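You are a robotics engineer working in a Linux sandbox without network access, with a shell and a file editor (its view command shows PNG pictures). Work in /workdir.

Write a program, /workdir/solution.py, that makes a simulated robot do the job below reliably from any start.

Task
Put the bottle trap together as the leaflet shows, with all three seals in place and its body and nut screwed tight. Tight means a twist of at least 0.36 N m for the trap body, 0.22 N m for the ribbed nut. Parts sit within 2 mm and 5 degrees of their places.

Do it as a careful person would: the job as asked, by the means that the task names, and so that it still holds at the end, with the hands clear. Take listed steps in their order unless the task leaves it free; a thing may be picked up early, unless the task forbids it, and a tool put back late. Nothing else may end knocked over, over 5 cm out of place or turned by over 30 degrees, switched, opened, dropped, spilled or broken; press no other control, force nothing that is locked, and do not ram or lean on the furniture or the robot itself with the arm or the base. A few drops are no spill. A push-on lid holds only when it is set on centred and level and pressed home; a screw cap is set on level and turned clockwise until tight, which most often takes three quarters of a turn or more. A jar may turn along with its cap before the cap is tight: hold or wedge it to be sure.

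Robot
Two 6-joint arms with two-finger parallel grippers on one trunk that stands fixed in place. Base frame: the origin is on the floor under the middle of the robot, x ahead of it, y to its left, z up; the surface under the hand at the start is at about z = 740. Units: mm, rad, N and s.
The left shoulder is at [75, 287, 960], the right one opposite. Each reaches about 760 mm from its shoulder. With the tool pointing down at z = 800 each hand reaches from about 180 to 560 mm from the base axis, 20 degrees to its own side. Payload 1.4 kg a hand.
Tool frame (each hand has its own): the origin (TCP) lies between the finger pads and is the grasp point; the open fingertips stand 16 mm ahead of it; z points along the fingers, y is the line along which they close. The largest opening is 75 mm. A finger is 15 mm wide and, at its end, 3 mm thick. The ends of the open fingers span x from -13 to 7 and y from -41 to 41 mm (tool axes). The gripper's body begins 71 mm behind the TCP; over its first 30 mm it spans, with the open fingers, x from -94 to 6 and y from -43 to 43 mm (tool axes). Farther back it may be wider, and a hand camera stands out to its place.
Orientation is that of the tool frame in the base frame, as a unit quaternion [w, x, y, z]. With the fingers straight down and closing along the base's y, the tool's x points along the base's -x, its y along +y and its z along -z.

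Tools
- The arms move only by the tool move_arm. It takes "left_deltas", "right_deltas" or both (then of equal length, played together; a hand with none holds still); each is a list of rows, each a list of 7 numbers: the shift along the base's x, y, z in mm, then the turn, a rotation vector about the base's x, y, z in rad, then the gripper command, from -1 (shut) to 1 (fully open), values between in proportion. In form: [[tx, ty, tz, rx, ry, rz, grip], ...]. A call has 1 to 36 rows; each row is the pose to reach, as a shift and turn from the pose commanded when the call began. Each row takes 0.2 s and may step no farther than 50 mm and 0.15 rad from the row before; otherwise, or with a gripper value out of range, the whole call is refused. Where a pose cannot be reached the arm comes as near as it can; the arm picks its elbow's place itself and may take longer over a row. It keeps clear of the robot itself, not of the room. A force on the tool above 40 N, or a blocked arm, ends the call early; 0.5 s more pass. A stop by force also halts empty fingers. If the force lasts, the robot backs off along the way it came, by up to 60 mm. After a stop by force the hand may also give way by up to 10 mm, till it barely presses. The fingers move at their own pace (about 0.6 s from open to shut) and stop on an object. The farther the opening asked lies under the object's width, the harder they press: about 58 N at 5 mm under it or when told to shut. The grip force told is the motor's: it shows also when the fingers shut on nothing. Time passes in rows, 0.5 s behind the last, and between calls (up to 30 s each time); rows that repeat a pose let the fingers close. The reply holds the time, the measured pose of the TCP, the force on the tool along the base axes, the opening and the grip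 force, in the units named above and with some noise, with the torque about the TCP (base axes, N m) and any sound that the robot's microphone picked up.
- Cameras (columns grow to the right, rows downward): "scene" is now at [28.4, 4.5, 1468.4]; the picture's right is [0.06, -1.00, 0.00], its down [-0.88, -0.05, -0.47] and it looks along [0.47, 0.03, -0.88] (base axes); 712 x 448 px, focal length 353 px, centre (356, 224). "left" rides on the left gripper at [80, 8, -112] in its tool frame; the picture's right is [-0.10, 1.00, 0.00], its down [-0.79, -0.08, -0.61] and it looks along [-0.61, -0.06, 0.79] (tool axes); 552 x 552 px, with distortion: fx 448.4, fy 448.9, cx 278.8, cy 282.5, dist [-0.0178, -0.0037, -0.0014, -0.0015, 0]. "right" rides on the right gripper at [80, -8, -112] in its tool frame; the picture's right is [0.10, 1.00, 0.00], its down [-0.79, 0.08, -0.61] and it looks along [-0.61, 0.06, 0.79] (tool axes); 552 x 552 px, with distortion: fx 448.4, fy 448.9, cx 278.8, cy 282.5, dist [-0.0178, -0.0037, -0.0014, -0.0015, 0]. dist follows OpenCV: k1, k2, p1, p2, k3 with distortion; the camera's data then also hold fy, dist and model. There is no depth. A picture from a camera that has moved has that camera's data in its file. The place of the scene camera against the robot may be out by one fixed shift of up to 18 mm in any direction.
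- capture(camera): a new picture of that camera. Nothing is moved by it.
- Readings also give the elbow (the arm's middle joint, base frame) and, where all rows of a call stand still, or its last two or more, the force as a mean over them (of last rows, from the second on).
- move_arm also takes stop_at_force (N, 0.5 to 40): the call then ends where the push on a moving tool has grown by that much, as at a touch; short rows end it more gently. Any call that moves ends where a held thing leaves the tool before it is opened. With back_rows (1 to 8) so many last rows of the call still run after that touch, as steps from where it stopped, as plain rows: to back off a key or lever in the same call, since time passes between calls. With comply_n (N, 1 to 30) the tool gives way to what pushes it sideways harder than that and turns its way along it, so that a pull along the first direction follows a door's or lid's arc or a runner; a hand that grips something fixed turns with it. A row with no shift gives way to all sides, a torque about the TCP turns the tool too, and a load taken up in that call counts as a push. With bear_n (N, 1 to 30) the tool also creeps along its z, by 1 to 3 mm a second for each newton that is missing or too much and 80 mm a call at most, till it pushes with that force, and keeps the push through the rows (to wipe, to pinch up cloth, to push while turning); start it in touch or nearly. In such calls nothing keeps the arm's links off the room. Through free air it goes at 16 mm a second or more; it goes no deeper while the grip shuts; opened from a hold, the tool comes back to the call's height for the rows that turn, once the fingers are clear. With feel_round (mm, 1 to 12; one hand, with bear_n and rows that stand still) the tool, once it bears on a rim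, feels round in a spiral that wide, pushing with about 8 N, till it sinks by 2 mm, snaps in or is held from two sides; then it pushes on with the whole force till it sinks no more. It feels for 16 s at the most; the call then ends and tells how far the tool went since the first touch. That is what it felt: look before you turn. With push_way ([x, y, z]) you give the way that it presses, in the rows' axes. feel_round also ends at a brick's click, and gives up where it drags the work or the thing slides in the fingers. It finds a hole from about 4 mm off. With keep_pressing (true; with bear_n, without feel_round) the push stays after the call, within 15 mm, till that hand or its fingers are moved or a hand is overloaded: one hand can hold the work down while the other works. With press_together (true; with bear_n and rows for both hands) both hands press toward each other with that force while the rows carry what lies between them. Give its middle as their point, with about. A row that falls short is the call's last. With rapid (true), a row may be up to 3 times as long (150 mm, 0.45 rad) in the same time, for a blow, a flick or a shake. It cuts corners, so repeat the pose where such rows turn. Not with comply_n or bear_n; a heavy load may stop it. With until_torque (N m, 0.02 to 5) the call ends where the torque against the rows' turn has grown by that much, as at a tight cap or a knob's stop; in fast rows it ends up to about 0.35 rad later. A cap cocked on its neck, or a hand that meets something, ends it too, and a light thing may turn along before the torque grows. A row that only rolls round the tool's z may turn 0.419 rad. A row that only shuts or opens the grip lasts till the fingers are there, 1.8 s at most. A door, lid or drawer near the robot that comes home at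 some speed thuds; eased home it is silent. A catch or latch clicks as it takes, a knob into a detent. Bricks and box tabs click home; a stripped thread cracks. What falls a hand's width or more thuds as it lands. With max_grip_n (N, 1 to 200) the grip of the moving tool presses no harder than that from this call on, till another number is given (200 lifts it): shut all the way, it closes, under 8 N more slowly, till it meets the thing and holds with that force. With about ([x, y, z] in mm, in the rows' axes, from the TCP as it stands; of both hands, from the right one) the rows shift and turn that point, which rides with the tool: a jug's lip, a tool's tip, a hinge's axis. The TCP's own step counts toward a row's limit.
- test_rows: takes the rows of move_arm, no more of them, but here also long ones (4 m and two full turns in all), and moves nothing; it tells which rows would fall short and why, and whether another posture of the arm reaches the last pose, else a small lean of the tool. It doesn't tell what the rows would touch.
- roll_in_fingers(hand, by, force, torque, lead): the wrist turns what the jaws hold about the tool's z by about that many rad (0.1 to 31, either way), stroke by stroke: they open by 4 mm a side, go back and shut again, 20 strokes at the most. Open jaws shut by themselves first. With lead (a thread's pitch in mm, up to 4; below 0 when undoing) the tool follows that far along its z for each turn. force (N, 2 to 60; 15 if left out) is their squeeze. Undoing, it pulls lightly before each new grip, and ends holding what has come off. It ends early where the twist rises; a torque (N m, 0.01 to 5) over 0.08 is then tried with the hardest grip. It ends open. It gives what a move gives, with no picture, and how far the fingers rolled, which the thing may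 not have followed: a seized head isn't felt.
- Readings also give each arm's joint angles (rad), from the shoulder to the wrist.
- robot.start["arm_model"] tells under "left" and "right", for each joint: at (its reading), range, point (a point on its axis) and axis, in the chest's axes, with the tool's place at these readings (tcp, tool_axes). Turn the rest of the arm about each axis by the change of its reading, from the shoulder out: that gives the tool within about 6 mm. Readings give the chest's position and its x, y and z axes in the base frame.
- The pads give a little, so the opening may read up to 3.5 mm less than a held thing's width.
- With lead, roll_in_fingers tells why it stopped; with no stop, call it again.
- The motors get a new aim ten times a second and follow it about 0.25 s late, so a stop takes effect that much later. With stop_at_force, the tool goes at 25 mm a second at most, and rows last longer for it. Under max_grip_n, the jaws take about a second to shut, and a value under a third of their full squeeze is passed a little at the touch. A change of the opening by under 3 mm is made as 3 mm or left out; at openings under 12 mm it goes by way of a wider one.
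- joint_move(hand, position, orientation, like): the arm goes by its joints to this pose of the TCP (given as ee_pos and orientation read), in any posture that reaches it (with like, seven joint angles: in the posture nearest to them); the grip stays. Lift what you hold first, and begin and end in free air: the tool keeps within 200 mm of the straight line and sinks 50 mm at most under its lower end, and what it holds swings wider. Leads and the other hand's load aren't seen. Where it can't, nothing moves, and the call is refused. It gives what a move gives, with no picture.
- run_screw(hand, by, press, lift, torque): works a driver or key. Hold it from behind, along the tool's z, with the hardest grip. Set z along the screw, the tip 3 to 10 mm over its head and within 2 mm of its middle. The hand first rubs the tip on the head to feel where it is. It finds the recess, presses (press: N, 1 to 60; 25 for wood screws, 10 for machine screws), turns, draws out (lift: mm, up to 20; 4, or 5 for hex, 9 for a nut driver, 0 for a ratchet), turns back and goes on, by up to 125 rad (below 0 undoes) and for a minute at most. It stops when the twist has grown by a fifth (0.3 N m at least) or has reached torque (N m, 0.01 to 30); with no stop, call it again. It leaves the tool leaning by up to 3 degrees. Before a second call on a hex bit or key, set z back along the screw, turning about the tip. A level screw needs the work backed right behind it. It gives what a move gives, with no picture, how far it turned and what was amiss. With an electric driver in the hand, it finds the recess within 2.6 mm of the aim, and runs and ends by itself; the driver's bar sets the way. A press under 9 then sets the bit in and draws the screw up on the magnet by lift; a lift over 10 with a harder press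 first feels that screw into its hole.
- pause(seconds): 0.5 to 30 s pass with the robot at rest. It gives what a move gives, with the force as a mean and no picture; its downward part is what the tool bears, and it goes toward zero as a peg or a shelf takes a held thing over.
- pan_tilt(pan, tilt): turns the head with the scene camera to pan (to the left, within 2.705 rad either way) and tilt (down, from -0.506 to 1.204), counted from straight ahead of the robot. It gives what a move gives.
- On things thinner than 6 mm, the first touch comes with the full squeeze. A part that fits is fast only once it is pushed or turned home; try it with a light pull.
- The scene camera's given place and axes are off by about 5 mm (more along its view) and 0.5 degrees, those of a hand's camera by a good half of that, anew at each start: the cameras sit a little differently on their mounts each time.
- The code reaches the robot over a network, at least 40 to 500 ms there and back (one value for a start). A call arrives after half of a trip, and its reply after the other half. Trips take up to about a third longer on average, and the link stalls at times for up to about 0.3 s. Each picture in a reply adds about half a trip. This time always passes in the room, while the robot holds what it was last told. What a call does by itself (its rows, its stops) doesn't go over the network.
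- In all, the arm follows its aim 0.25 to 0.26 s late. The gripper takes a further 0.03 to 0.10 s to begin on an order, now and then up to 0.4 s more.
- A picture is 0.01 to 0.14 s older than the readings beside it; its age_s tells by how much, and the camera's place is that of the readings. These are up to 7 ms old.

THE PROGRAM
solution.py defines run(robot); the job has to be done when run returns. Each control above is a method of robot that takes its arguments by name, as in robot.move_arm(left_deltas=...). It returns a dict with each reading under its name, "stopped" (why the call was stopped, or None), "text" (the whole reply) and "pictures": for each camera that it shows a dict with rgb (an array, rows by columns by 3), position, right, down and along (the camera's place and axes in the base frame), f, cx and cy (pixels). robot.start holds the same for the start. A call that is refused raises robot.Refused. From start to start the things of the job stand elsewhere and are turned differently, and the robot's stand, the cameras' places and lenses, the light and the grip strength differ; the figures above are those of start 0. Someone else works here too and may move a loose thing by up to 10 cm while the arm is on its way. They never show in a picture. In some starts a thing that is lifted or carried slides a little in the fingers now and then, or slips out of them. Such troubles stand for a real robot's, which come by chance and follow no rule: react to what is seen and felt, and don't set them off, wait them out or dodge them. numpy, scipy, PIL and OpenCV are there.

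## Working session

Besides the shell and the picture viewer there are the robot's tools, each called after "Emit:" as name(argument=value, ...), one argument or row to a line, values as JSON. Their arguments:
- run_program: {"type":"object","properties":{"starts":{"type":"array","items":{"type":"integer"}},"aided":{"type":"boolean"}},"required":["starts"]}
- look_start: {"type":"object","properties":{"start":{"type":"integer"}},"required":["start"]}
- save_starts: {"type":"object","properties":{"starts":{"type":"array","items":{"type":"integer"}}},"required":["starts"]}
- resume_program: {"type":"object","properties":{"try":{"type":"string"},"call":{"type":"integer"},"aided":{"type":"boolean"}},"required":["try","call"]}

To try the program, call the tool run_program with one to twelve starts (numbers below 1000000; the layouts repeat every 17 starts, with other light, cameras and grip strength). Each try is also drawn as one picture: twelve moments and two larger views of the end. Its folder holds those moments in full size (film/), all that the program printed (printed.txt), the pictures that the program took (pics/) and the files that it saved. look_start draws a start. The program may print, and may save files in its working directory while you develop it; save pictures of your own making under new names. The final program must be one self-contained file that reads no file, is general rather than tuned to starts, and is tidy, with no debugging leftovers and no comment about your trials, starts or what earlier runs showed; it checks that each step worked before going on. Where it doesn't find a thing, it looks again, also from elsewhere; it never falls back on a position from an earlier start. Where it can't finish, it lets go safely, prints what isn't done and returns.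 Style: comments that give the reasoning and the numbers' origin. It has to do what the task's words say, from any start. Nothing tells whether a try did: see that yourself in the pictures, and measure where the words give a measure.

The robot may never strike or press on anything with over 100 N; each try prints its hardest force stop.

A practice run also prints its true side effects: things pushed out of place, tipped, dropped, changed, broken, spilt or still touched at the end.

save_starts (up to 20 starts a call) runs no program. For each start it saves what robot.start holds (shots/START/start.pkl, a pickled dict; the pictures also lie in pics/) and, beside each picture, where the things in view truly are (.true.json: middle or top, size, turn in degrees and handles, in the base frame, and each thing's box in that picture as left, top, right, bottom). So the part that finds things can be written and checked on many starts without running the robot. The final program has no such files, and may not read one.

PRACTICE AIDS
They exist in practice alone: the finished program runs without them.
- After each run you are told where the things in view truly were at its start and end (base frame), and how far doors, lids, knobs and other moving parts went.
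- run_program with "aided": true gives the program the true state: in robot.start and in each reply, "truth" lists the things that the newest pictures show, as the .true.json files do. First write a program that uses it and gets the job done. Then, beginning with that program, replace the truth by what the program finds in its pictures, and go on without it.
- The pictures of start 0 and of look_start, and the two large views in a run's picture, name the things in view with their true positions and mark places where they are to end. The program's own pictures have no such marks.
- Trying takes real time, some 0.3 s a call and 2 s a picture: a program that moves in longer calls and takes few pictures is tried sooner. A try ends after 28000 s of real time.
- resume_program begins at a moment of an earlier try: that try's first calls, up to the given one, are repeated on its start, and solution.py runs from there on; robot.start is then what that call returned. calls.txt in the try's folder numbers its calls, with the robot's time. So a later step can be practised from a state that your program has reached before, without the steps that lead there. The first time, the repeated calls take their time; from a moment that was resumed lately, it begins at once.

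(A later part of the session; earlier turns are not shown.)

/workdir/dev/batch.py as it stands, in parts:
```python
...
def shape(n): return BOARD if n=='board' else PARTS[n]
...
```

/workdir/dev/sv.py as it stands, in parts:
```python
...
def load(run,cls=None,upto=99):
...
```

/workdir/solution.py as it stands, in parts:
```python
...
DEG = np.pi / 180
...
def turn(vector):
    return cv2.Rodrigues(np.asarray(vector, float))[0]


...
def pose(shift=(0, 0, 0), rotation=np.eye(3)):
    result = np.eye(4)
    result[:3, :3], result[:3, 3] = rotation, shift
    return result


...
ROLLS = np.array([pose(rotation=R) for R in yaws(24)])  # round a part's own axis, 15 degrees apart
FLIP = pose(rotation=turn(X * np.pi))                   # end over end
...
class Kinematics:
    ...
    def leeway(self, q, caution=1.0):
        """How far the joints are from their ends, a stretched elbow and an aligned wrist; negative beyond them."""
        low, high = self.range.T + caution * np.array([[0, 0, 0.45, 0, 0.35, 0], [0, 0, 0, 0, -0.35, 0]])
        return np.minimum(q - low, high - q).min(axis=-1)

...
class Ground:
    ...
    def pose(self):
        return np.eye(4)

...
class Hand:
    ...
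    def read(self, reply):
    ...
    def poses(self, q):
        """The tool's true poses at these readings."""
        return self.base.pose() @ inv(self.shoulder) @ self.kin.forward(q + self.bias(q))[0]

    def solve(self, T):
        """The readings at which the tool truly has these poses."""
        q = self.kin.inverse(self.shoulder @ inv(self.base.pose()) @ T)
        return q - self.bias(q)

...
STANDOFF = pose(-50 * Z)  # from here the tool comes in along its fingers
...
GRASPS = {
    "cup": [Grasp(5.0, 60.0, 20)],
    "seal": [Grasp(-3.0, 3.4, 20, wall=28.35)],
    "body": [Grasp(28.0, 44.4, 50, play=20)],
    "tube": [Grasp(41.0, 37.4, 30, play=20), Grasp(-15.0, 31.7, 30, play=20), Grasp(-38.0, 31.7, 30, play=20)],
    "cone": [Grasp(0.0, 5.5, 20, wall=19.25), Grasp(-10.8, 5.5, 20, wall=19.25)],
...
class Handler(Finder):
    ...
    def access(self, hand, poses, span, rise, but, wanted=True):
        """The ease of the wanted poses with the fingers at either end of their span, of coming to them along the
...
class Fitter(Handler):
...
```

View /workdir/pics/a.png

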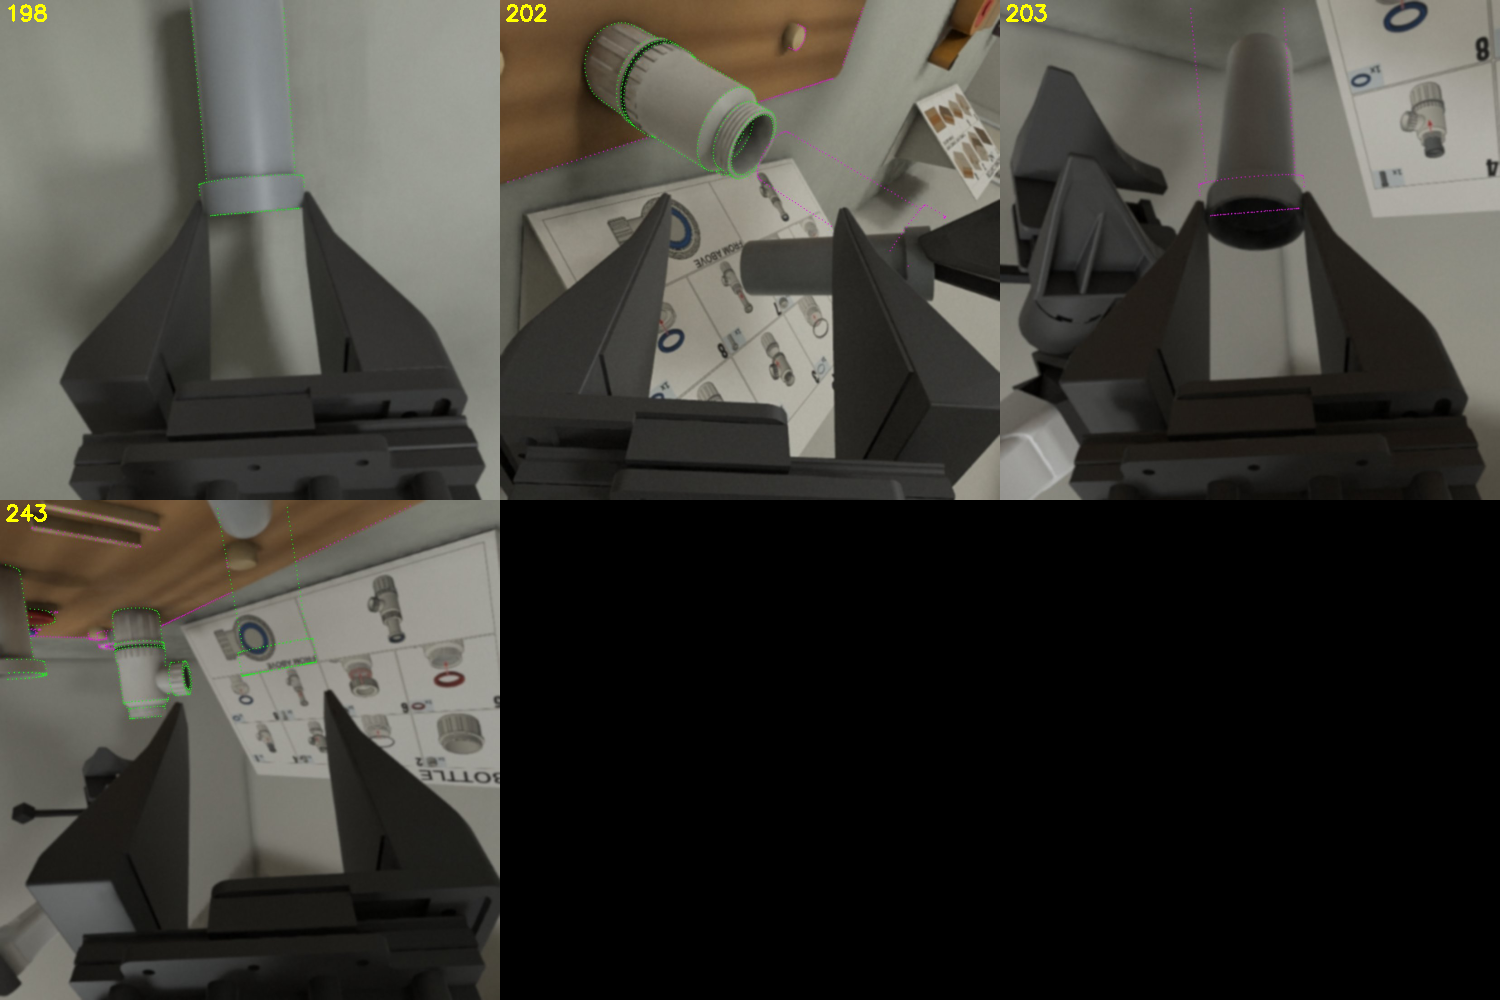

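```bash
cd /workdir && cat > /tmp/t2.py <<'EOF'
exec(open('/workdir/solution.py').read())
class R: start=pickle.load(open('/workdir/runs/053_start1/start.pkl','rb'))
rig=Fitter(R)
for p in rig.parts.values(): p.found=True; p.local=pose((0,0,-500))
for name in ('cone','nut'):
  part=rig.parts[name]; grasp=GRASPS[name][0]
  for hand in rig.hands[:1]:
    other=rig.other(hand)
    for ta in (-2,-1,0):   # tilts 150,165,180 & -165
     for tool in (GRASPS[name][1].poses[[22,23,0][ta+2],0],):
      takes = grasp.poses[(np.abs(grasp.poses[..., :3, 1] @ tool[:3, 1]) < 0.3) & (np.abs(grasp.tilts) < 35 * DEG)]
      res=[]
      for x,z,way,lean in itertools.product((300,360,420),(860,920),(45,60,75,90,105),(70,90,110,130)):
        Ts=pose((x,0,z), turn(-Z*hand.side*way*DEG)@turn(Y*lean*DEG))@ROLLS[::2]
        a=np.minimum(hand.kin.leeway(hand.solve(Ts@tool)),hand.kin.leeway(hand.solve(Ts@tool@STANDOFF)))
        P=Ts[:,None]@takes
        b=np.minimum(other.kin.leeway(other.solve(P)),other.kin.leeway(other.solve(P@STANDOFF))).max(axis=1)
        res.append((round(float(np.minimum(a,b).max()),2),x,z,way,lean))
      print(name,ta,sorted(res)[::-1][:9])
EOF
cd /tmp; python /tmp/t2.py
```

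```text
cone -2 [(0.18, 360, 920, 90, 110), (0.14, 420, 920, 90, 110), (0.14, 420, 860, 90, 110), (0.14, 300, 920, 105, 110), (0.14, 300, 920, 90, 110), (0.14, 300, 920, 90, 90), (0.13, 300, 860, 105, 110), (0.11, 300, 860, 90, 110), (0.09, 420, 920, 75, 90)]
cone -1 [(0.12, 420, 920, 75, 90), (0.1, 300, 920, 90, 110), (0.1, 300, 860, 90, 110), (0.06, 360, 920, 90, 110), (0.06, 360, 860, 90, 110), (0.05, 420, 920, 90, 110), (0.05, 300, 920, 75, 110), (0.04, 420, 920, 60, 90), (0.04, 420, 860, 90, 110)]
cone 0 [(0.22, 360, 920, 75, 90), (0.19, 420, 920, 75, 90), (0.18, 300, 920, 75, 90), (0.18, 300, 860, 75, 90), (0.17, 420, 920, 90, 110), (0.17, 420, 860, 75, 90), (0.16, 360, 920, 90, 90), (0.14, 420, 920, 90, 90), (0.14, 300, 920, 105, 110)]
nut -2 [(0.16, 360, 920, 90, 110), (0.16, 300, 920, 90, 110), (0.12, 420, 920, 90, 110), (0.12, 420, 860, 90, 110), (0.11, 300, 920, 105, 110), (0.11, 300, 860, 105, 110), (0.11, 300, 860, 90, 110), (0.09, 420, 920, 75, 90), (0.09, 360, 920, 90, 90)]
nut -1 [(0.13, 420, 920, 75, 90), (0.08, 300, 920, 90, 110), (0.08, 300, 860, 90, 110), (0.05, 360, 920, 90, 110), (0.05, 360, 860, 90, 110), (0.04, 420, 920, 90, 110), (0.03, 420, 860, 90, 110), (0.01, 360, 920, 75, 110), (0.0, 360, 920, 75, 90)]
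nut 0 [(0.2, 420, 920, 75, 90), (0.19, 360, 920, 75, 90), (0.15, 360, 920, 90, 90), (0.14, 420, 920, 90, 90), (0.14, 420, 860, 90, 90), (0.14, 300, 920, 75, 90), (0.14, 300, 860, 75, 90), (0.12, 420, 860, 60, 90), (0.12, 360, 920, 60, 90)]
```

```bash
cd /workdir && cat > /tmp/t2.py <<'EOF'
exec(open('/workdir/solution.py').read())
class R: start=pickle.load(open('/workdir/runs/053_start1/start.pkl','rb'))
rig=Fitter(R)
for p in rig.parts.values(): p.found=True; p.local=pose((0,0,-500))
rig.board.found=True; rig.board.local=pose((400,0,750),turn(-Z*np.pi/2))
for name in ('cone','nut'):
  part=rig.parts[name]; grasp=GRASPS[name][0]
  T=pose((400,200,750+part.shape.half))
  print(name,[(int(round(t[0]/DEG)),round(float(e),2)) for t,e in zip(grasp.tilts,rig.access(rig.hands[0],T@grasp.poses,grasp.span,25,[part]).max(axis=1)) if e>-0.3][:12])
  g=GRASPS[name][1]
  print(name,'flipped',[(int(round(t[0]/DEG)),round(float(e),2)) for t,e in zip(g.tilts,rig.access(rig.hands[0],T@FLIP@g.poses,g.span,25,[part]).max(axis=1)) if e>-0.3][:12])
  for hand in rig.hands[:1]:
    other=rig.other(hand)
    for ta in (21,22,23,0,1):
      tool=g.poses[ta,0]
      takes = grasp.poses[(np.abs(grasp.poses[..., :3, 1] @ tool[:3, 1]) < 0.3) & (np.abs(grasp.tilts) < 35 * DEG)]
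      res=[]
      for x,y,z,way,lean in itertools.product((300,400),(-100,0,100),(900,),(30,45,60,75,90,105,120),(30,50,70,90,110,130,150)):
        Ts=pose((x,y,z), turn(-Z*hand.side*way*DEG)@turn(Y*lean*DEG))@ROLLS[::2]
        a=np.minimum(hand.kin.leeway(hand.solve(Ts@tool)),hand.kin.leeway(hand.solve(Ts@tool@STANDOFF)))
        P=Ts[:,None]@takes
        b=np.minimum(other.kin.leeway(other.solve(P)),other.kin.leeway(other.solve(P@STANDOFF))).max(axis=1)
        res.append((round(float(np.minimum(a,b).max()),2),x,y,way,lean))
      print(name,g.tilts[ta]/DEG,sorted(res)[::-1][:7])
print(rig.hands[0].kin.range)
EOF
cd /tmp; python /tmp/t2.py
```

```text
cone [(-45, 0.88), (-30, 1.0), (-15, 1.0), (0, 1.0), (15, 1.0), (30, 1.0), (45, -0.0), (60, -0.17), (75, -0.09), (-75, -0.23), (-45, 0.88), (-30, 1.0)]
cone flipped [(-165, -0.05), (-150, -0.04), (-135, -0.01), (-120, -0.14), (-105, -0.08), (105, -0.03), (165, -0.05), (180, 0.71), (-165, -0.05), (-150, -0.07), (-135, -0.08), (-105, -0.07)]
cone [150.] [(0.26, 400, 100, 120, 110), (0.24, 400, 100, 105, 110), (0.24, 400, 100, 90, 110), (0.24, 400, 0, 120, 110), (0.24, 400, 0, 105, 110), (0.24, 300, 100, 105, 110), (0.19, 300, 0, 105, 110)]
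cone [165.] [(0.15, 400, 0, 90, 110), (0.14, 400, 100, 75, 110), (0.14, 300, 0, 105, 110), (0.13, 300, 100, 75, 110), (0.13, 300, -100, 105, 90), (0.11, 400, -100, 90, 90), (0.11, 300, 0, 90, 110)]
cone [180.] [(0.12, 400, -100, 75, 90), (0.1, 400, -100, 90, 90), (0.1, 300, 0, 90, 110), (0.06, 400, 100, 75, 110), (0.05, 400, 0, 90, 110), (0.04, 300, 100, 75, 110), (0.04, 300, -100, 90, 90)]
cone [-165.] [(0.22, 400, 100, 75, 110), (0.21, 400, 0, 75, 90), (0.19, 300, -100, 60, 90), (0.18, 300, 0, 75, 90), (0.14, 400, 0, 90, 90), (0.14, 300, 0, 105, 110), (0.14, 300, -100, 105, 90)]
cone [-150.] [(0.31, 300, -100, 120, 90), (0.3, 400, -100, 60, 70), (0.27, 300, -100, 75, 70), (0.26, 400, 100, 75, 90), (0.25, 400, 0, 75, 70), (0.25, 400, 0, 45, 70), (0.25, 300, 100, 60, 90)]
nut [(-45, 1.0), (-30, 1.0), (-15, 1.0), (0, 1.0), (15, 1.0), (30, 1.0), (45, 0.12), (60, -0.06), (75, -0.03)]
nut flipped [(-165, 1.0), (-150, 1.0), (-135, -0.16), (-120, -0.06), (-105, -0.03), (135, 0.92), (150, 1.0), (165, 1.0), (180, 1.0)]
nut [150.] [(0.25, 400, 100, 120, 110), (0.23, 400, 100, 105, 110), (0.23, 400, 0, 120, 110), (0.23, 400, 0, 105, 110), (0.23, 300, 100, 105, 110), (0.22, 400, 100, 90, 110), (0.18, 400, -100, 120, 110)]
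nut [165.] [(0.16, 300, 0, 90, 110), (0.14, 300, -100, 105, 90), (0.13, 400, 0, 90, 110), (0.12, 400, 100, 75, 110), (0.11, 400, -100, 90, 90), (0.11, 300, 0, 105, 110), (0.1, 300, 100, 120, 110)]
nut [180.] [(0.09, 400, -100, 75, 90), (0.08, 300, 0, 90, 110), (0.06, 400, -100, 90, 90), (0.05, 400, 100, 75, 110), (0.05, 300, 100, 60, 110), (0.04, 400, 0, 90, 110), (0.02, 400, 100, 105, 110)]
nut [-165.] [(0.19, 400, 0, 75, 90), (0.18, 300, -100, 60, 90), (0.17, 400, 100, 75, 110), (0.15, 300, -100, 105, 90), (0.14, 400, 0, 90, 90), (0.14, 300, 0, 75, 90), (0.13, 400, 100, 60, 90)]
nut [-150.] [(0.3, 400, -100, 60, 70), (0.3, 300, -100, 120, 90), (0.29, 300, -100, 105, 70), (0.24, 400, 100, 75, 90), (0.24, 300, -100, 75, 70), (0.23, 400, 0, 105, 90), (0.22, 400, 100, 60, 70)]
[[-2.6  3. ]
 [-1.5  2.1]
 [ 0.   3.1]
 [-1.5  1.5]
 [ 0.   3.1]
 [-2.1  2.1]]
```

```bash
cd /workdir; ls src dev | head -150; wc -l src/*; cat /tmp/ed.py
```

```text
dev:
base0.py
base1.py
batch.pkl
batch.py
batch2.pkl
caminit.pkl
devlib.py
dry.py
fake.py
final.py
kd.pkl
kin.py
kitfits.pkl
lg.sh
mis.sh
mk.sh
near.sh
off.py
outlet_028.pkl
outlet_032.pkl
outlet_033.pkl
outlet_038.pkl
outres.pkl
ov.py
pics.py
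plot.py
rd.py
redo.py
rp.py
shape.py
src_027
src_028
src_032
src_033
src_038
src_039
src_041
src_044
src_046
src_047
src_050
src_051
src_052
surveys.pkl
sv.py
t1.py
t10.py
t11.py
t12.py
t13.py
t14.py
t15.py
t16.py
t2.py
t20.py
t21.py
t22.py
t23.py
t24.py
t3.py
t30.py
t31.py
t32.py
t33.py
t34.py
t4.py
t40.py
t41.py
t42.py
t5.py
t50.py
t51.py
t52.py
t53.py
t54.py
t55.py
t56.py
t57.py
t58.py
t59.py
t6.py
t60.py
t61.py
t62.py
t63.py
t64.py
t65.py
t66.py
t7.py
t70.py
t71.py
t72.py
t73.py
t74.py
t75.py
t76.py
t77.py
t78.py
t79.py
t8.py
t80.py
t81.py
t82.py
t83.py
t9.py
t90.py
tr.py
track.pkl
vis0.py
x1.py
x10.py
x11.py
x12.py
x13.py
x2.py
x20.py
x21.py
x22.py
x23.py
x3.py
x30.py
x31.py
x32.py
x33.py
x34.py
x35.py
x36.py
x4.py
x5.py
x6.py
x7.py
x8.py
x9.py
xlib.py

src:
a_head.py
b_shapes.py
c_vision.py
d_arm.py
e_world.py
f_rig.py
g_find.py
h_hands.py
i_job.py
j_run.py
   105 src/a_head.py
   232 src/b_shapes.py
   232 src/c_vision.py
    84 src/d_arm.py
   206 src/e_world.py
   308 src/f_rig.py
   290 src/g_find.py
   328 src/h_hands.py
   691 src/i_job.py
     7 src/j_run.py
  2483 total
def sub(f,a,b,n=1):
    p='/workdir/src/'+f; s=open(p).read(); assert s.count(a)==n,(f,a,s.count(a)); open(p,'w').write(s.replace(a,b))
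def cut(f,a,b,new):
    p='/workdir/src/'+f; s=open(p).read(); assert s.count(a)==1,(f,a,s.count(a)); i=s.index(a); j=s.index(b,i); open(p,'w').write(s[:i]+new+s[j:])
```

```bash
cd /workdir; cat src/h_hands.py
```

```text
# ---------------------------------------------------------------------------------------------------------------
# Picking up and setting down.

STANDOFF = pose(-50 * Z)  # from here the tool comes in along its fingers


class Grasp:
    """How the fingers take a part: they close across its axis, or on a ring's wall at that radius, with their
    lowest corner at height tip. It lists the tool's poses in the part's axes, by tilt and by roll."""

    def __init__(self, tip, width, force, wall=0.0, play=14.0):
        self.tip, self.width, self.force, self.opening = tip, width, force, min(75.0, width + play)
        self.wall, self.span = wall, (self.width, self.opening)
        kinds = [(side, k * 15 * DEG) for side in sorted({wall, -wall}) for k in range(-11, 13)]
        self.tilts = np.array(kinds)[:, 1:]
        # The pads' ends are 14 mm squares, 9 mm ahead of the TCP.
        self.poses = np.array([ROLLS @ pose((0, side, tip + 7 * (abs(np.sin(tilt)) + abs(np.cos(tilt)))),
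                                            turn(Y * tilt) @ DOWN) @ pose(-9 * Z) for side, tilt in kinds])
        self.plumb, self.level = self.poses[11, 0], self.poses[17]  # tilted by 0 and by 90 degrees


# The first grasp is the one to fit the part with. The others are for laying a long part elsewhere, and for a flat one
# that lies upside down.
GRASPS = {
    "cup": [Grasp(5.0, 60.0, 20)],
    "seal": [Grasp(-3.0, 3.4, 20, wall=28.35)],
    "body": [Grasp(28.0, 44.4, 50, play=20)],
    "tube": [Grasp(41.0, 37.4, 30, play=20), Grasp(-15.0, 31.7, 30, play=20), Grasp(-38.0, 31.7, 30, play=20)],
    "cone": [Grasp(0.0, 5.5, 20, wall=19.25), Grasp(-10.8, 5.5, 20, wall=19.25)],
    "nut": [Grasp(-4.0, 52.6, 30), Grasp(-11.0, 52.6, 30)],
    "pipe": [Grasp(28.0, 48.0, 30, play=18), Grasp(-10.0, 31.8, 30, play=20), Grasp(-32.0, 31.8, 30, play=20)],
    "washer": [Grasp(-2.5, 6.6, 20, wall=17.1, play=12)],
}
Plan = collections.namedtuple("Plan", "worth ease hand grasp tool")


def coaxial(T, target):
    """Pose T brought to the target's place and axis, with the least turn."""
    return pose(target[:3, 3], swing(T[:3, 2], target[:3, 2]) @ T[:3, :3])


class Handler(Finder):
    def ease(self, hand, poses, opening, but=()):
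        """How well the arm can stand at these poses: 1 with all the room and leeway wished, under 0 not at all.
        The farther a spot of the arm is from the fingertips, the less surely its place is known."""
        q = hand.solve(poses)
        ease = np.minimum(hand.kin.leeway(q) / 0.25, 1)
        able = ease > 0
        if able.any():
            centres, radii = hand.balls(q[able], opening)
            far = np.linalg.norm(centres - (poses[able] @ [0, 0, 14, 1])[:, None, :3], axis=-1) - opening / 2
            wished = 3 + 0.15 * np.clip(far, 0, 200)
            ease[able] = np.minimum(ease[able], ((self.distance(centres, but) - radii) / wished).min(axis=-1) - 0.25)
        return ease

    def access(self, hand, poses, span, rise, but, wanted=True):
        """The ease of the wanted poses with the fingers at either end of their span, of coming to them along the
        fingers and of rising straight up from them."""
        ease, (shut, wide) = np.where(wanted, np.ones(poses.shape[:-2]), -1.0), span
        for stage, opening in ((raised(poses, 3), wide), (poses @ STANDOFF, wide), (raised(poses, rise), wide),
                               (raised(poses, 3), shut)):
            able = ease > 0
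            if able.any():
                ease[able] = np.minimum(ease[able], self.ease(hand, stage[able], opening, but))
        return ease

    def unhindered(self, part, grasp):
        """Which of a grasp's poses touch the part, and what is built on it, with nothing but the pads."""
        free = np.ones(grasp.poses.shape[:2], bool)
        for opening in grasp.span:
            balls = gripper_balls(opening)
            balls = balls[balls[:, 2] < 0]
            for member in self.family(part):
                poses = inv(member.pose()) @ part.pose() @ grasp.poses[free]
                centres = balls[:, :3] @ poses[:, :3, :3].swapaxes(1, 2) + poses[:, None, :3, 3]
                free[free] = (member.shape.distance(centres) - balls[:, 3]).min(axis=1) > -0.6
        return free

    def any_roll(self, part, T):
        """Whether the part's turn about its axis does not matter at pose T: a lying body needs its outlet sideways."""
        return T[2, 2] > 0.5 or self.parts["body"] not in self.family(part)

    def plans(self, part, sources, targets, rise=25, grasps=1):
        """The best Plan to take the part from each source pose to each target, with so many of its grasps."""
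        family, found = self.family(part), []
        for hand, grasp in itertools.product(self.hands, GRASPS[part.name][:grasps]):
            free = self.unhindered(part, grasp)
            takes = [self.access(hand, T @ grasp.poses, grasp.span, 25, family, free) for T in sources]
            useful = np.max(takes, axis=(0, 2))[:, None] > 0
            leaves = [self.access(hand, T @ grasp.poses, grasp.span, rise, family, useful) for T in targets]
            leaves = [leave.max(axis=1, keepdims=True) if self.any_roll(part, T) else leave
                      for leave, T in zip(leaves, targets)]
            found.append([])
            for source, take in zip(sources, takes):
                # Between equals: straight on the part's axis, which holds it best, and far from the joints' ends.
                leeway = hand.kin.leeway(hand.solve(source @ grasp.poses))
                liking = 0.1 * np.clip(leeway, 0, 1) - 0.25 * np.abs(grasp.tilts)
                for leave in leaves:
                    ease = np.minimum(take, leave)
                    worth = np.where(ease > 0, ease + 0.05 * (take + leave) + liking * np.minimum(2 * ease, 1), -1)
                    k = np.unravel_index(worth.argmax(), worth.shape)
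                    found[-1].append(Plan(worth[k], ease[k], hand, grasp, grasp.poses[k]))
        return [max(rivals, key=lambda plan: plan.worth) for rivals in zip(*found)]

    def room(self, part, points, over=-np.inf):
        """From points to the other parts that lie about, seen from above, or to what of them is over this height."""
        skin = self.skin([other for other in self.parts.values()
                          if other.root() is not part.root() and other.root().parent is GROUND], GROUND)
        return np.linalg.norm(points[:, None, :2] - skin[skin[:, 2] > over, :2], axis=2).min(axis=1, initial=200)

    def spots(self, part, radius, count):
        """Some places on the bare board for a thing of this radius, the roomiest first."""
        local = grid(*(BOARD.HALF - radius - 15), 10)
        points = moved(self.board.pose(), local[BOARD.fittings_distance(local) > radius + 12])
        room = self.room(part, points) - radius
        # Both arms work best about 300 mm ahead of their shoulders.
        liking = np.minimum(room, 70) - 0.1 * np.hypot(points[:, 0] - 370, np.abs(points[:, 1]) - 200)
        chosen = []
        for k in np.argsort(-liking):
            if room[k] > 12 and len(chosen) < count and all(np.linalg.norm(points[k] - points[j]) > 45 for j in chosen):
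                chosen.append(k)
        return points[chosen]

    def resting(self, part, spot, attitude=np.eye(3)):
        return pose(spot - (self.skin(self.family(part), part) @ attitude[2]).min() * Z, attitude)

    def stops(self, part, standing, lying=0):
        """Poses in which the part could be left on the board, at so many places standing and so many lying."""
        stops = [self.resting(part, spot) for spot in self.spots(part, 32, standing)]
        if part.shape.half > 20:  # long enough to lie still on its side
            now = part.pose()[:3, :3]
            flat = swing(now[:, 2], now[:, 2] * [1, 1, 0] + 0.01 * X) @ now
            radius = np.linalg.norm(self.skin(self.family(part), part), axis=1).max()
            stops += [self.resting(part, spot, R @ flat) for spot in self.spots(part, radius, lying) for R in yaws(8)]
        if not stops:
            raise Stuck("no room on the board for the " + part.name)
        return np.array(stops)

    def settle(self, hand, T, tolerance, back=Z):
        """Go to pose T. Every move ends about 0.5 mm off by chance, so hop back and in till one ends near enough."""
        self.glide(hand, T)
        for _ in range(4):
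            miss = ((hand.pose() - T) @ [0, 0, 10, 1])[:3]
            if np.linalg.norm(miss - 0.5 * (miss @ back) * back) < tolerance:
                return
            self.glide(hand, pose(6 * back) @ T, T, speed=40)

    def holder(self, part):
        return next((hand for hand in self.hands if hand.load and hand.load.root() is part.root()), None)

    def lose(self, part):
        """The part is not where it should be; unless a hand has it, it will have to be found."""
        if not self.holder(part):
            root = part.root()
            root.hang(GROUND, 0)
            root.found, root.standing, root.lost_at = False, False, part.pose()[:3, 3]
        return Stuck("the %s is not where it was" % part.name)

    def close_in(self, hand, part, grasp, tool, then=()):
        """Bring the open fingers round the part, to this pose of the tool in its axes."""
        hand.grip = grasp.opening / 37.5 - 1
        planned, T = part.pose(), part.pose() @ tool
        if not self.travel(hand, [hand.solve(T @ STANDOFF)], [T, *then], first=not self.holder(part)):
            raise Stuck("no way to the " + part.name)
        for standoff, tolerance in ((22, 2.5), (0, 0.8 if grasp.width < 10 else 1.5)):
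            self.jolt(part, 1.5, 2)
            seen = self.look(hand.name, part)
            self.log("close in", part.name, seen[part])
            if not any(seen[member] for member in self.family(part)):
                raise self.lose(part)
            # Pictures hardly tell a part's turn about its own axis, so the tool does not follow that.
            self.settle(hand, coaxial(planned, part.pose()) @ tool @ pose(-standoff * Z), tolerance, -T[:3, 2])

    def clasp(self, hand, part, grasp, force):
        """Shut the fingers and check by their opening that they have the part; the pads give by up to 3.5 mm."""
        self.fingers(hand, 0, max_grip_n=force)
        self.log("clasp", part.name, hand.opening, self.reply[hand.name + "_finger_force"])
        width = hand.opening
        if not max(grasp.width - 3.5, 0.6) < width < grasp.width + 3.5:
            self.fingers(hand, grasp.opening)
            self.glide(hand, hand.pose() @ STANDOFF)
            self.jolt(part, 4, 5)
            raise Stuck("the fingers missed the " + part.name) if width > 0.6 else self.lose(part)
        hand.load, hand.width = part, width

    def unclasp(self, hand, opening):
        self.relax(hand)
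        hand.load = None
        self.fingers(hand, opening)

    def pass_to(self, part, parent):
        """From now on the part moves with this hand or stays on the ground; the change shifts it a little."""
        part.root().hang(parent, 0)
        part.root().standing = False
        self.jolt(part, 1.5, 2.5)

    def swung(self, hand):
        """Look at the held part, and tell whether it has swung by much round the line between the pads."""
        part, before = hand.load, hand.load.pose()
        if self.look(hand.name, part)[part] == 0:
            picture, held = self.picture(hand.name), inv(hand.pose()) @ before
            swings = [pose(9 * Z, turn(Y * degrees * DEG)) @ pose(-9 * Z) for degrees in range(-70, 71, 10)]
            fits = [match(picture, part.shape, inv(hand.eye.local) @ T @ held, spread_of(2.5, 4)) for T in swings]
            scores = [fit.likeness * (fit.share > 0.3) for fit in fits]
            self.log("swing", part.name, np.argmax(scores) * 10 - 70, np.array(scores) * 10)
            if max(scores) > max(0.42, 1.5 * np.median(scores)):  # clear of the chance fits
                part.root().local = swings[np.argmax(scores)] @ part.root().local
                self.jolt(part, 2.5, 4)
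                self.measure(picture, part)
        return angle_between(before[:3, 2], part.pose()[:3, 2]) > 10 * DEG

    def pick(self, part, plan):
        hand = plan.hand
        self.close_in(hand, part, plan.grasp, plan.tool)
        self.clasp(hand, part, plan.grasp, plan.grasp.force)
        self.pass_to(part, hand)
        # What lies under the robot's plate is drawn out as it is lifted.
        out = max(self.STAND[0][1][0] + 15 - self.skin(self.family(part), GROUND)[:, 0].min(), 0)
        self.glide(hand, raised(hand.pose(), 10), pose((out, 0, 25)) @ hand.pose())
        self.swung(hand)
        self.log("held", part.name, gap(inv(plan.tool), inv(hand.pose()) @ part.pose()) / SS)
        return hand

    def aimed(self, hand, target):
        """The tool's pose that puts what it holds on the target's place and axis."""
        return coaxial(hand.load.pose(), target) @ inv(hand.load.pose()) @ hand.pose()

    def roll_ease(self, hand, target, rise):
        """The tool's poses that put what it holds at the target, all round its axis, and their ease."""
        poses = target @ ROLLS[:None if self.any_roll(hand.load, target) else 1] @ inv(hand.load.pose()) @ hand.pose()
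        return poses, self.access(hand, poses, (hand.width, hand.width + 18), rise, self.family(hand.load))

    def carry(self, hand, target, rise):
        """Bring what the hand holds to this height over the target pose. Returns the tool's pose at the target."""
        poses, ease = self.roll_ease(hand, target, rise)
        order = np.argsort(-ease - 0.1 * hand.kin.leeway(hand.solve(poses)))[:np.minimum(np.sum(ease > 0), 3)]
        self.log("carry", hand.load.name, ease.max())
        for T in poses[order]:
            if self.travel(hand, [hand.solve(raised(T, rise))], [T, T @ STANDOFF]):
                self.jolt(hand.load, 1.5, 2.5)
                if self.swung(hand):
                    raise Stuck("the %s has swung in the fingers" % hand.load.name)
                return T
        raise Stuck("no way to take the %s to its place" % hand.load.name)

    def release(self, hand):
        part = hand.load
        self.unclasp(hand, hand.width + 16)
        self.pass_to(part, GROUND)
        self.glide(hand, hand.pose() @ STANDOFF)

    def set_down(self, hand, target):
        """Put what the hand holds on the board. Aimed 1.5 mm too low, the soft arm leans on it with about 1 N."""
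        part = hand.load
        self.carry(hand, target, 25)
        self.glide(hand, raised(self.aimed(hand, target), 4))
        self.glide(hand, raised(self.aimed(hand, target), -1.5), speed=30, free=False)
        self.release(hand)
        seen = self.look(hand.name, part)
        self.log("set down", part.name, seen[part], gap(target, part.pose()) / SS)
        if not any(seen[member] for member in self.family(part)):
            raise self.lose(part)

    def relay(self, part, target, rise):
        """The best place to put the part on its way: the Plan to get it there, the pose, and the ease of both legs."""
        stops = self.stops(part, 6, 4)
        legs = zip(self.plans(part, [part.pose()], stops, grasps=None), self.plans(part, stops, [target], rise), stops)
        first, second, stop = max(legs, key=lambda leg: min(leg[0].worth, leg[1].worth) + 0.2 * leg[1].worth)
        return first, stop, min(first.ease, second.ease)

    def pick_plan(self, part):
        """The best Plan just to pick the part up."""
        return self.plans(part, [part.pose()], [part.pose()], grasps=None)[0]

    def upside_down(self, part):
        """Whether a flat part's upper side faces the board, or away from the hand that has it."""
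        hand = self.holder(part)
        return part.name in ONE_WAY and part.pose()[:3, 2] @ (hand.pose()[:3, 2] if hand else -Z) > 0.5

    def turn_over(self, part):
        """Pick a flat part up and pass it to the other hand, which takes it from its far side, fingers crosswise."""
        plan = None if self.holder(part) else self.pick_plan(part)
        if plan and plan.ease <= 0:
            raise Stuck("no hand can take the " + part.name)
        hand = self.holder(part) or self.pick(part, plan)
        other, grasp, tool = self.other(hand), GRASPS[part.name][0], inv(part.pose()) @ hand.pose()
        takes = grasp.poses[(np.abs(grasp.poses[..., :3, 1] @ tool[:3, 1]) < 0.3) & (np.abs(grasp.tilts) < 50 * DEG)]

        def worth(T):
            """Of each way for the other hand to take the part at pose T."""
            ease = self.access(other, T @ takes, grasp.span, 0, [part])
            return ease + np.minimum(other.kin.leeway(other.solve(T @ takes)), 0.6) + 0.3 * takes[:, 2, 2] ** 2

        stations = np.array([pose((x, 0, 880), turn(-Z * hand.side * way * DEG) @ turn(Y * lean * DEG)) @ roll
                             for x in (330, 400) for way in (60, 90) for lean in (90, 110, 130) for roll in ROLLS[::3]])
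        ease = self.access(hand, stations @ tool, (hand.width, hand.width + 18), 0, [part])
        best = max(np.argsort(-ease)[:40], key=lambda k: ease[k] + worth(stations[k]).max())
        self.log("turn over", part.name, ease[best], worth(stations[best]).max(), stations[best][:3, 3], stations[best][:3, 2])
        self.park(other)
        if not self.travel(hand, [hand.solve(stations[best] @ tool)]):
            raise Stuck("no way to hold the %s up" % part.name)
        self.swung(hand)
        self.close_in(other, part, grasp, takes[worth(part.pose()).argmax()])
        self.clasp(other, part, grasp, grasp.force)
        self.hand_over(hand)

    def hand_over(self, hand):
        """Leave what both hands hold to the other one."""
        part = self.other(hand).load
        self.unclasp(hand, min(hand.width + 20, 75))
        self.pass_to(part.root(), self.other(hand))
        self.glide(hand, hand.pose() @ STANDOFF)

    def fetch(self, part, target, rise):
        """Pick the part up so that it can be put at the target; if no hand can do that, by way of another place."""
        plan, = self.plans(part, [part.pose()], [target], rise)
        if plan.ease < 0.3:
            first, stop, ease = self.relay(part, target, rise)
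            self.log("relay", part.name, plan.ease, ease, first.hand.name, stop[:3, 3], stop[:3, 2])
            if ease > (plan.ease + 0.1 if plan.ease > 0 else 0):
                self.set_down(self.pick(part, first), stop)
                plan, = self.plans(part, [part.pose()], [target], rise)
        self.log("plan", part.name, plan.ease, plan.hand.name, "tilt", angle_between(plan.tool[:3, 2], -Z) / DEG)
        if plan.ease <= 0:
            raise Stuck("no hand can take the %s to its place" % part.name)
        return self.pick(part, plan)
```

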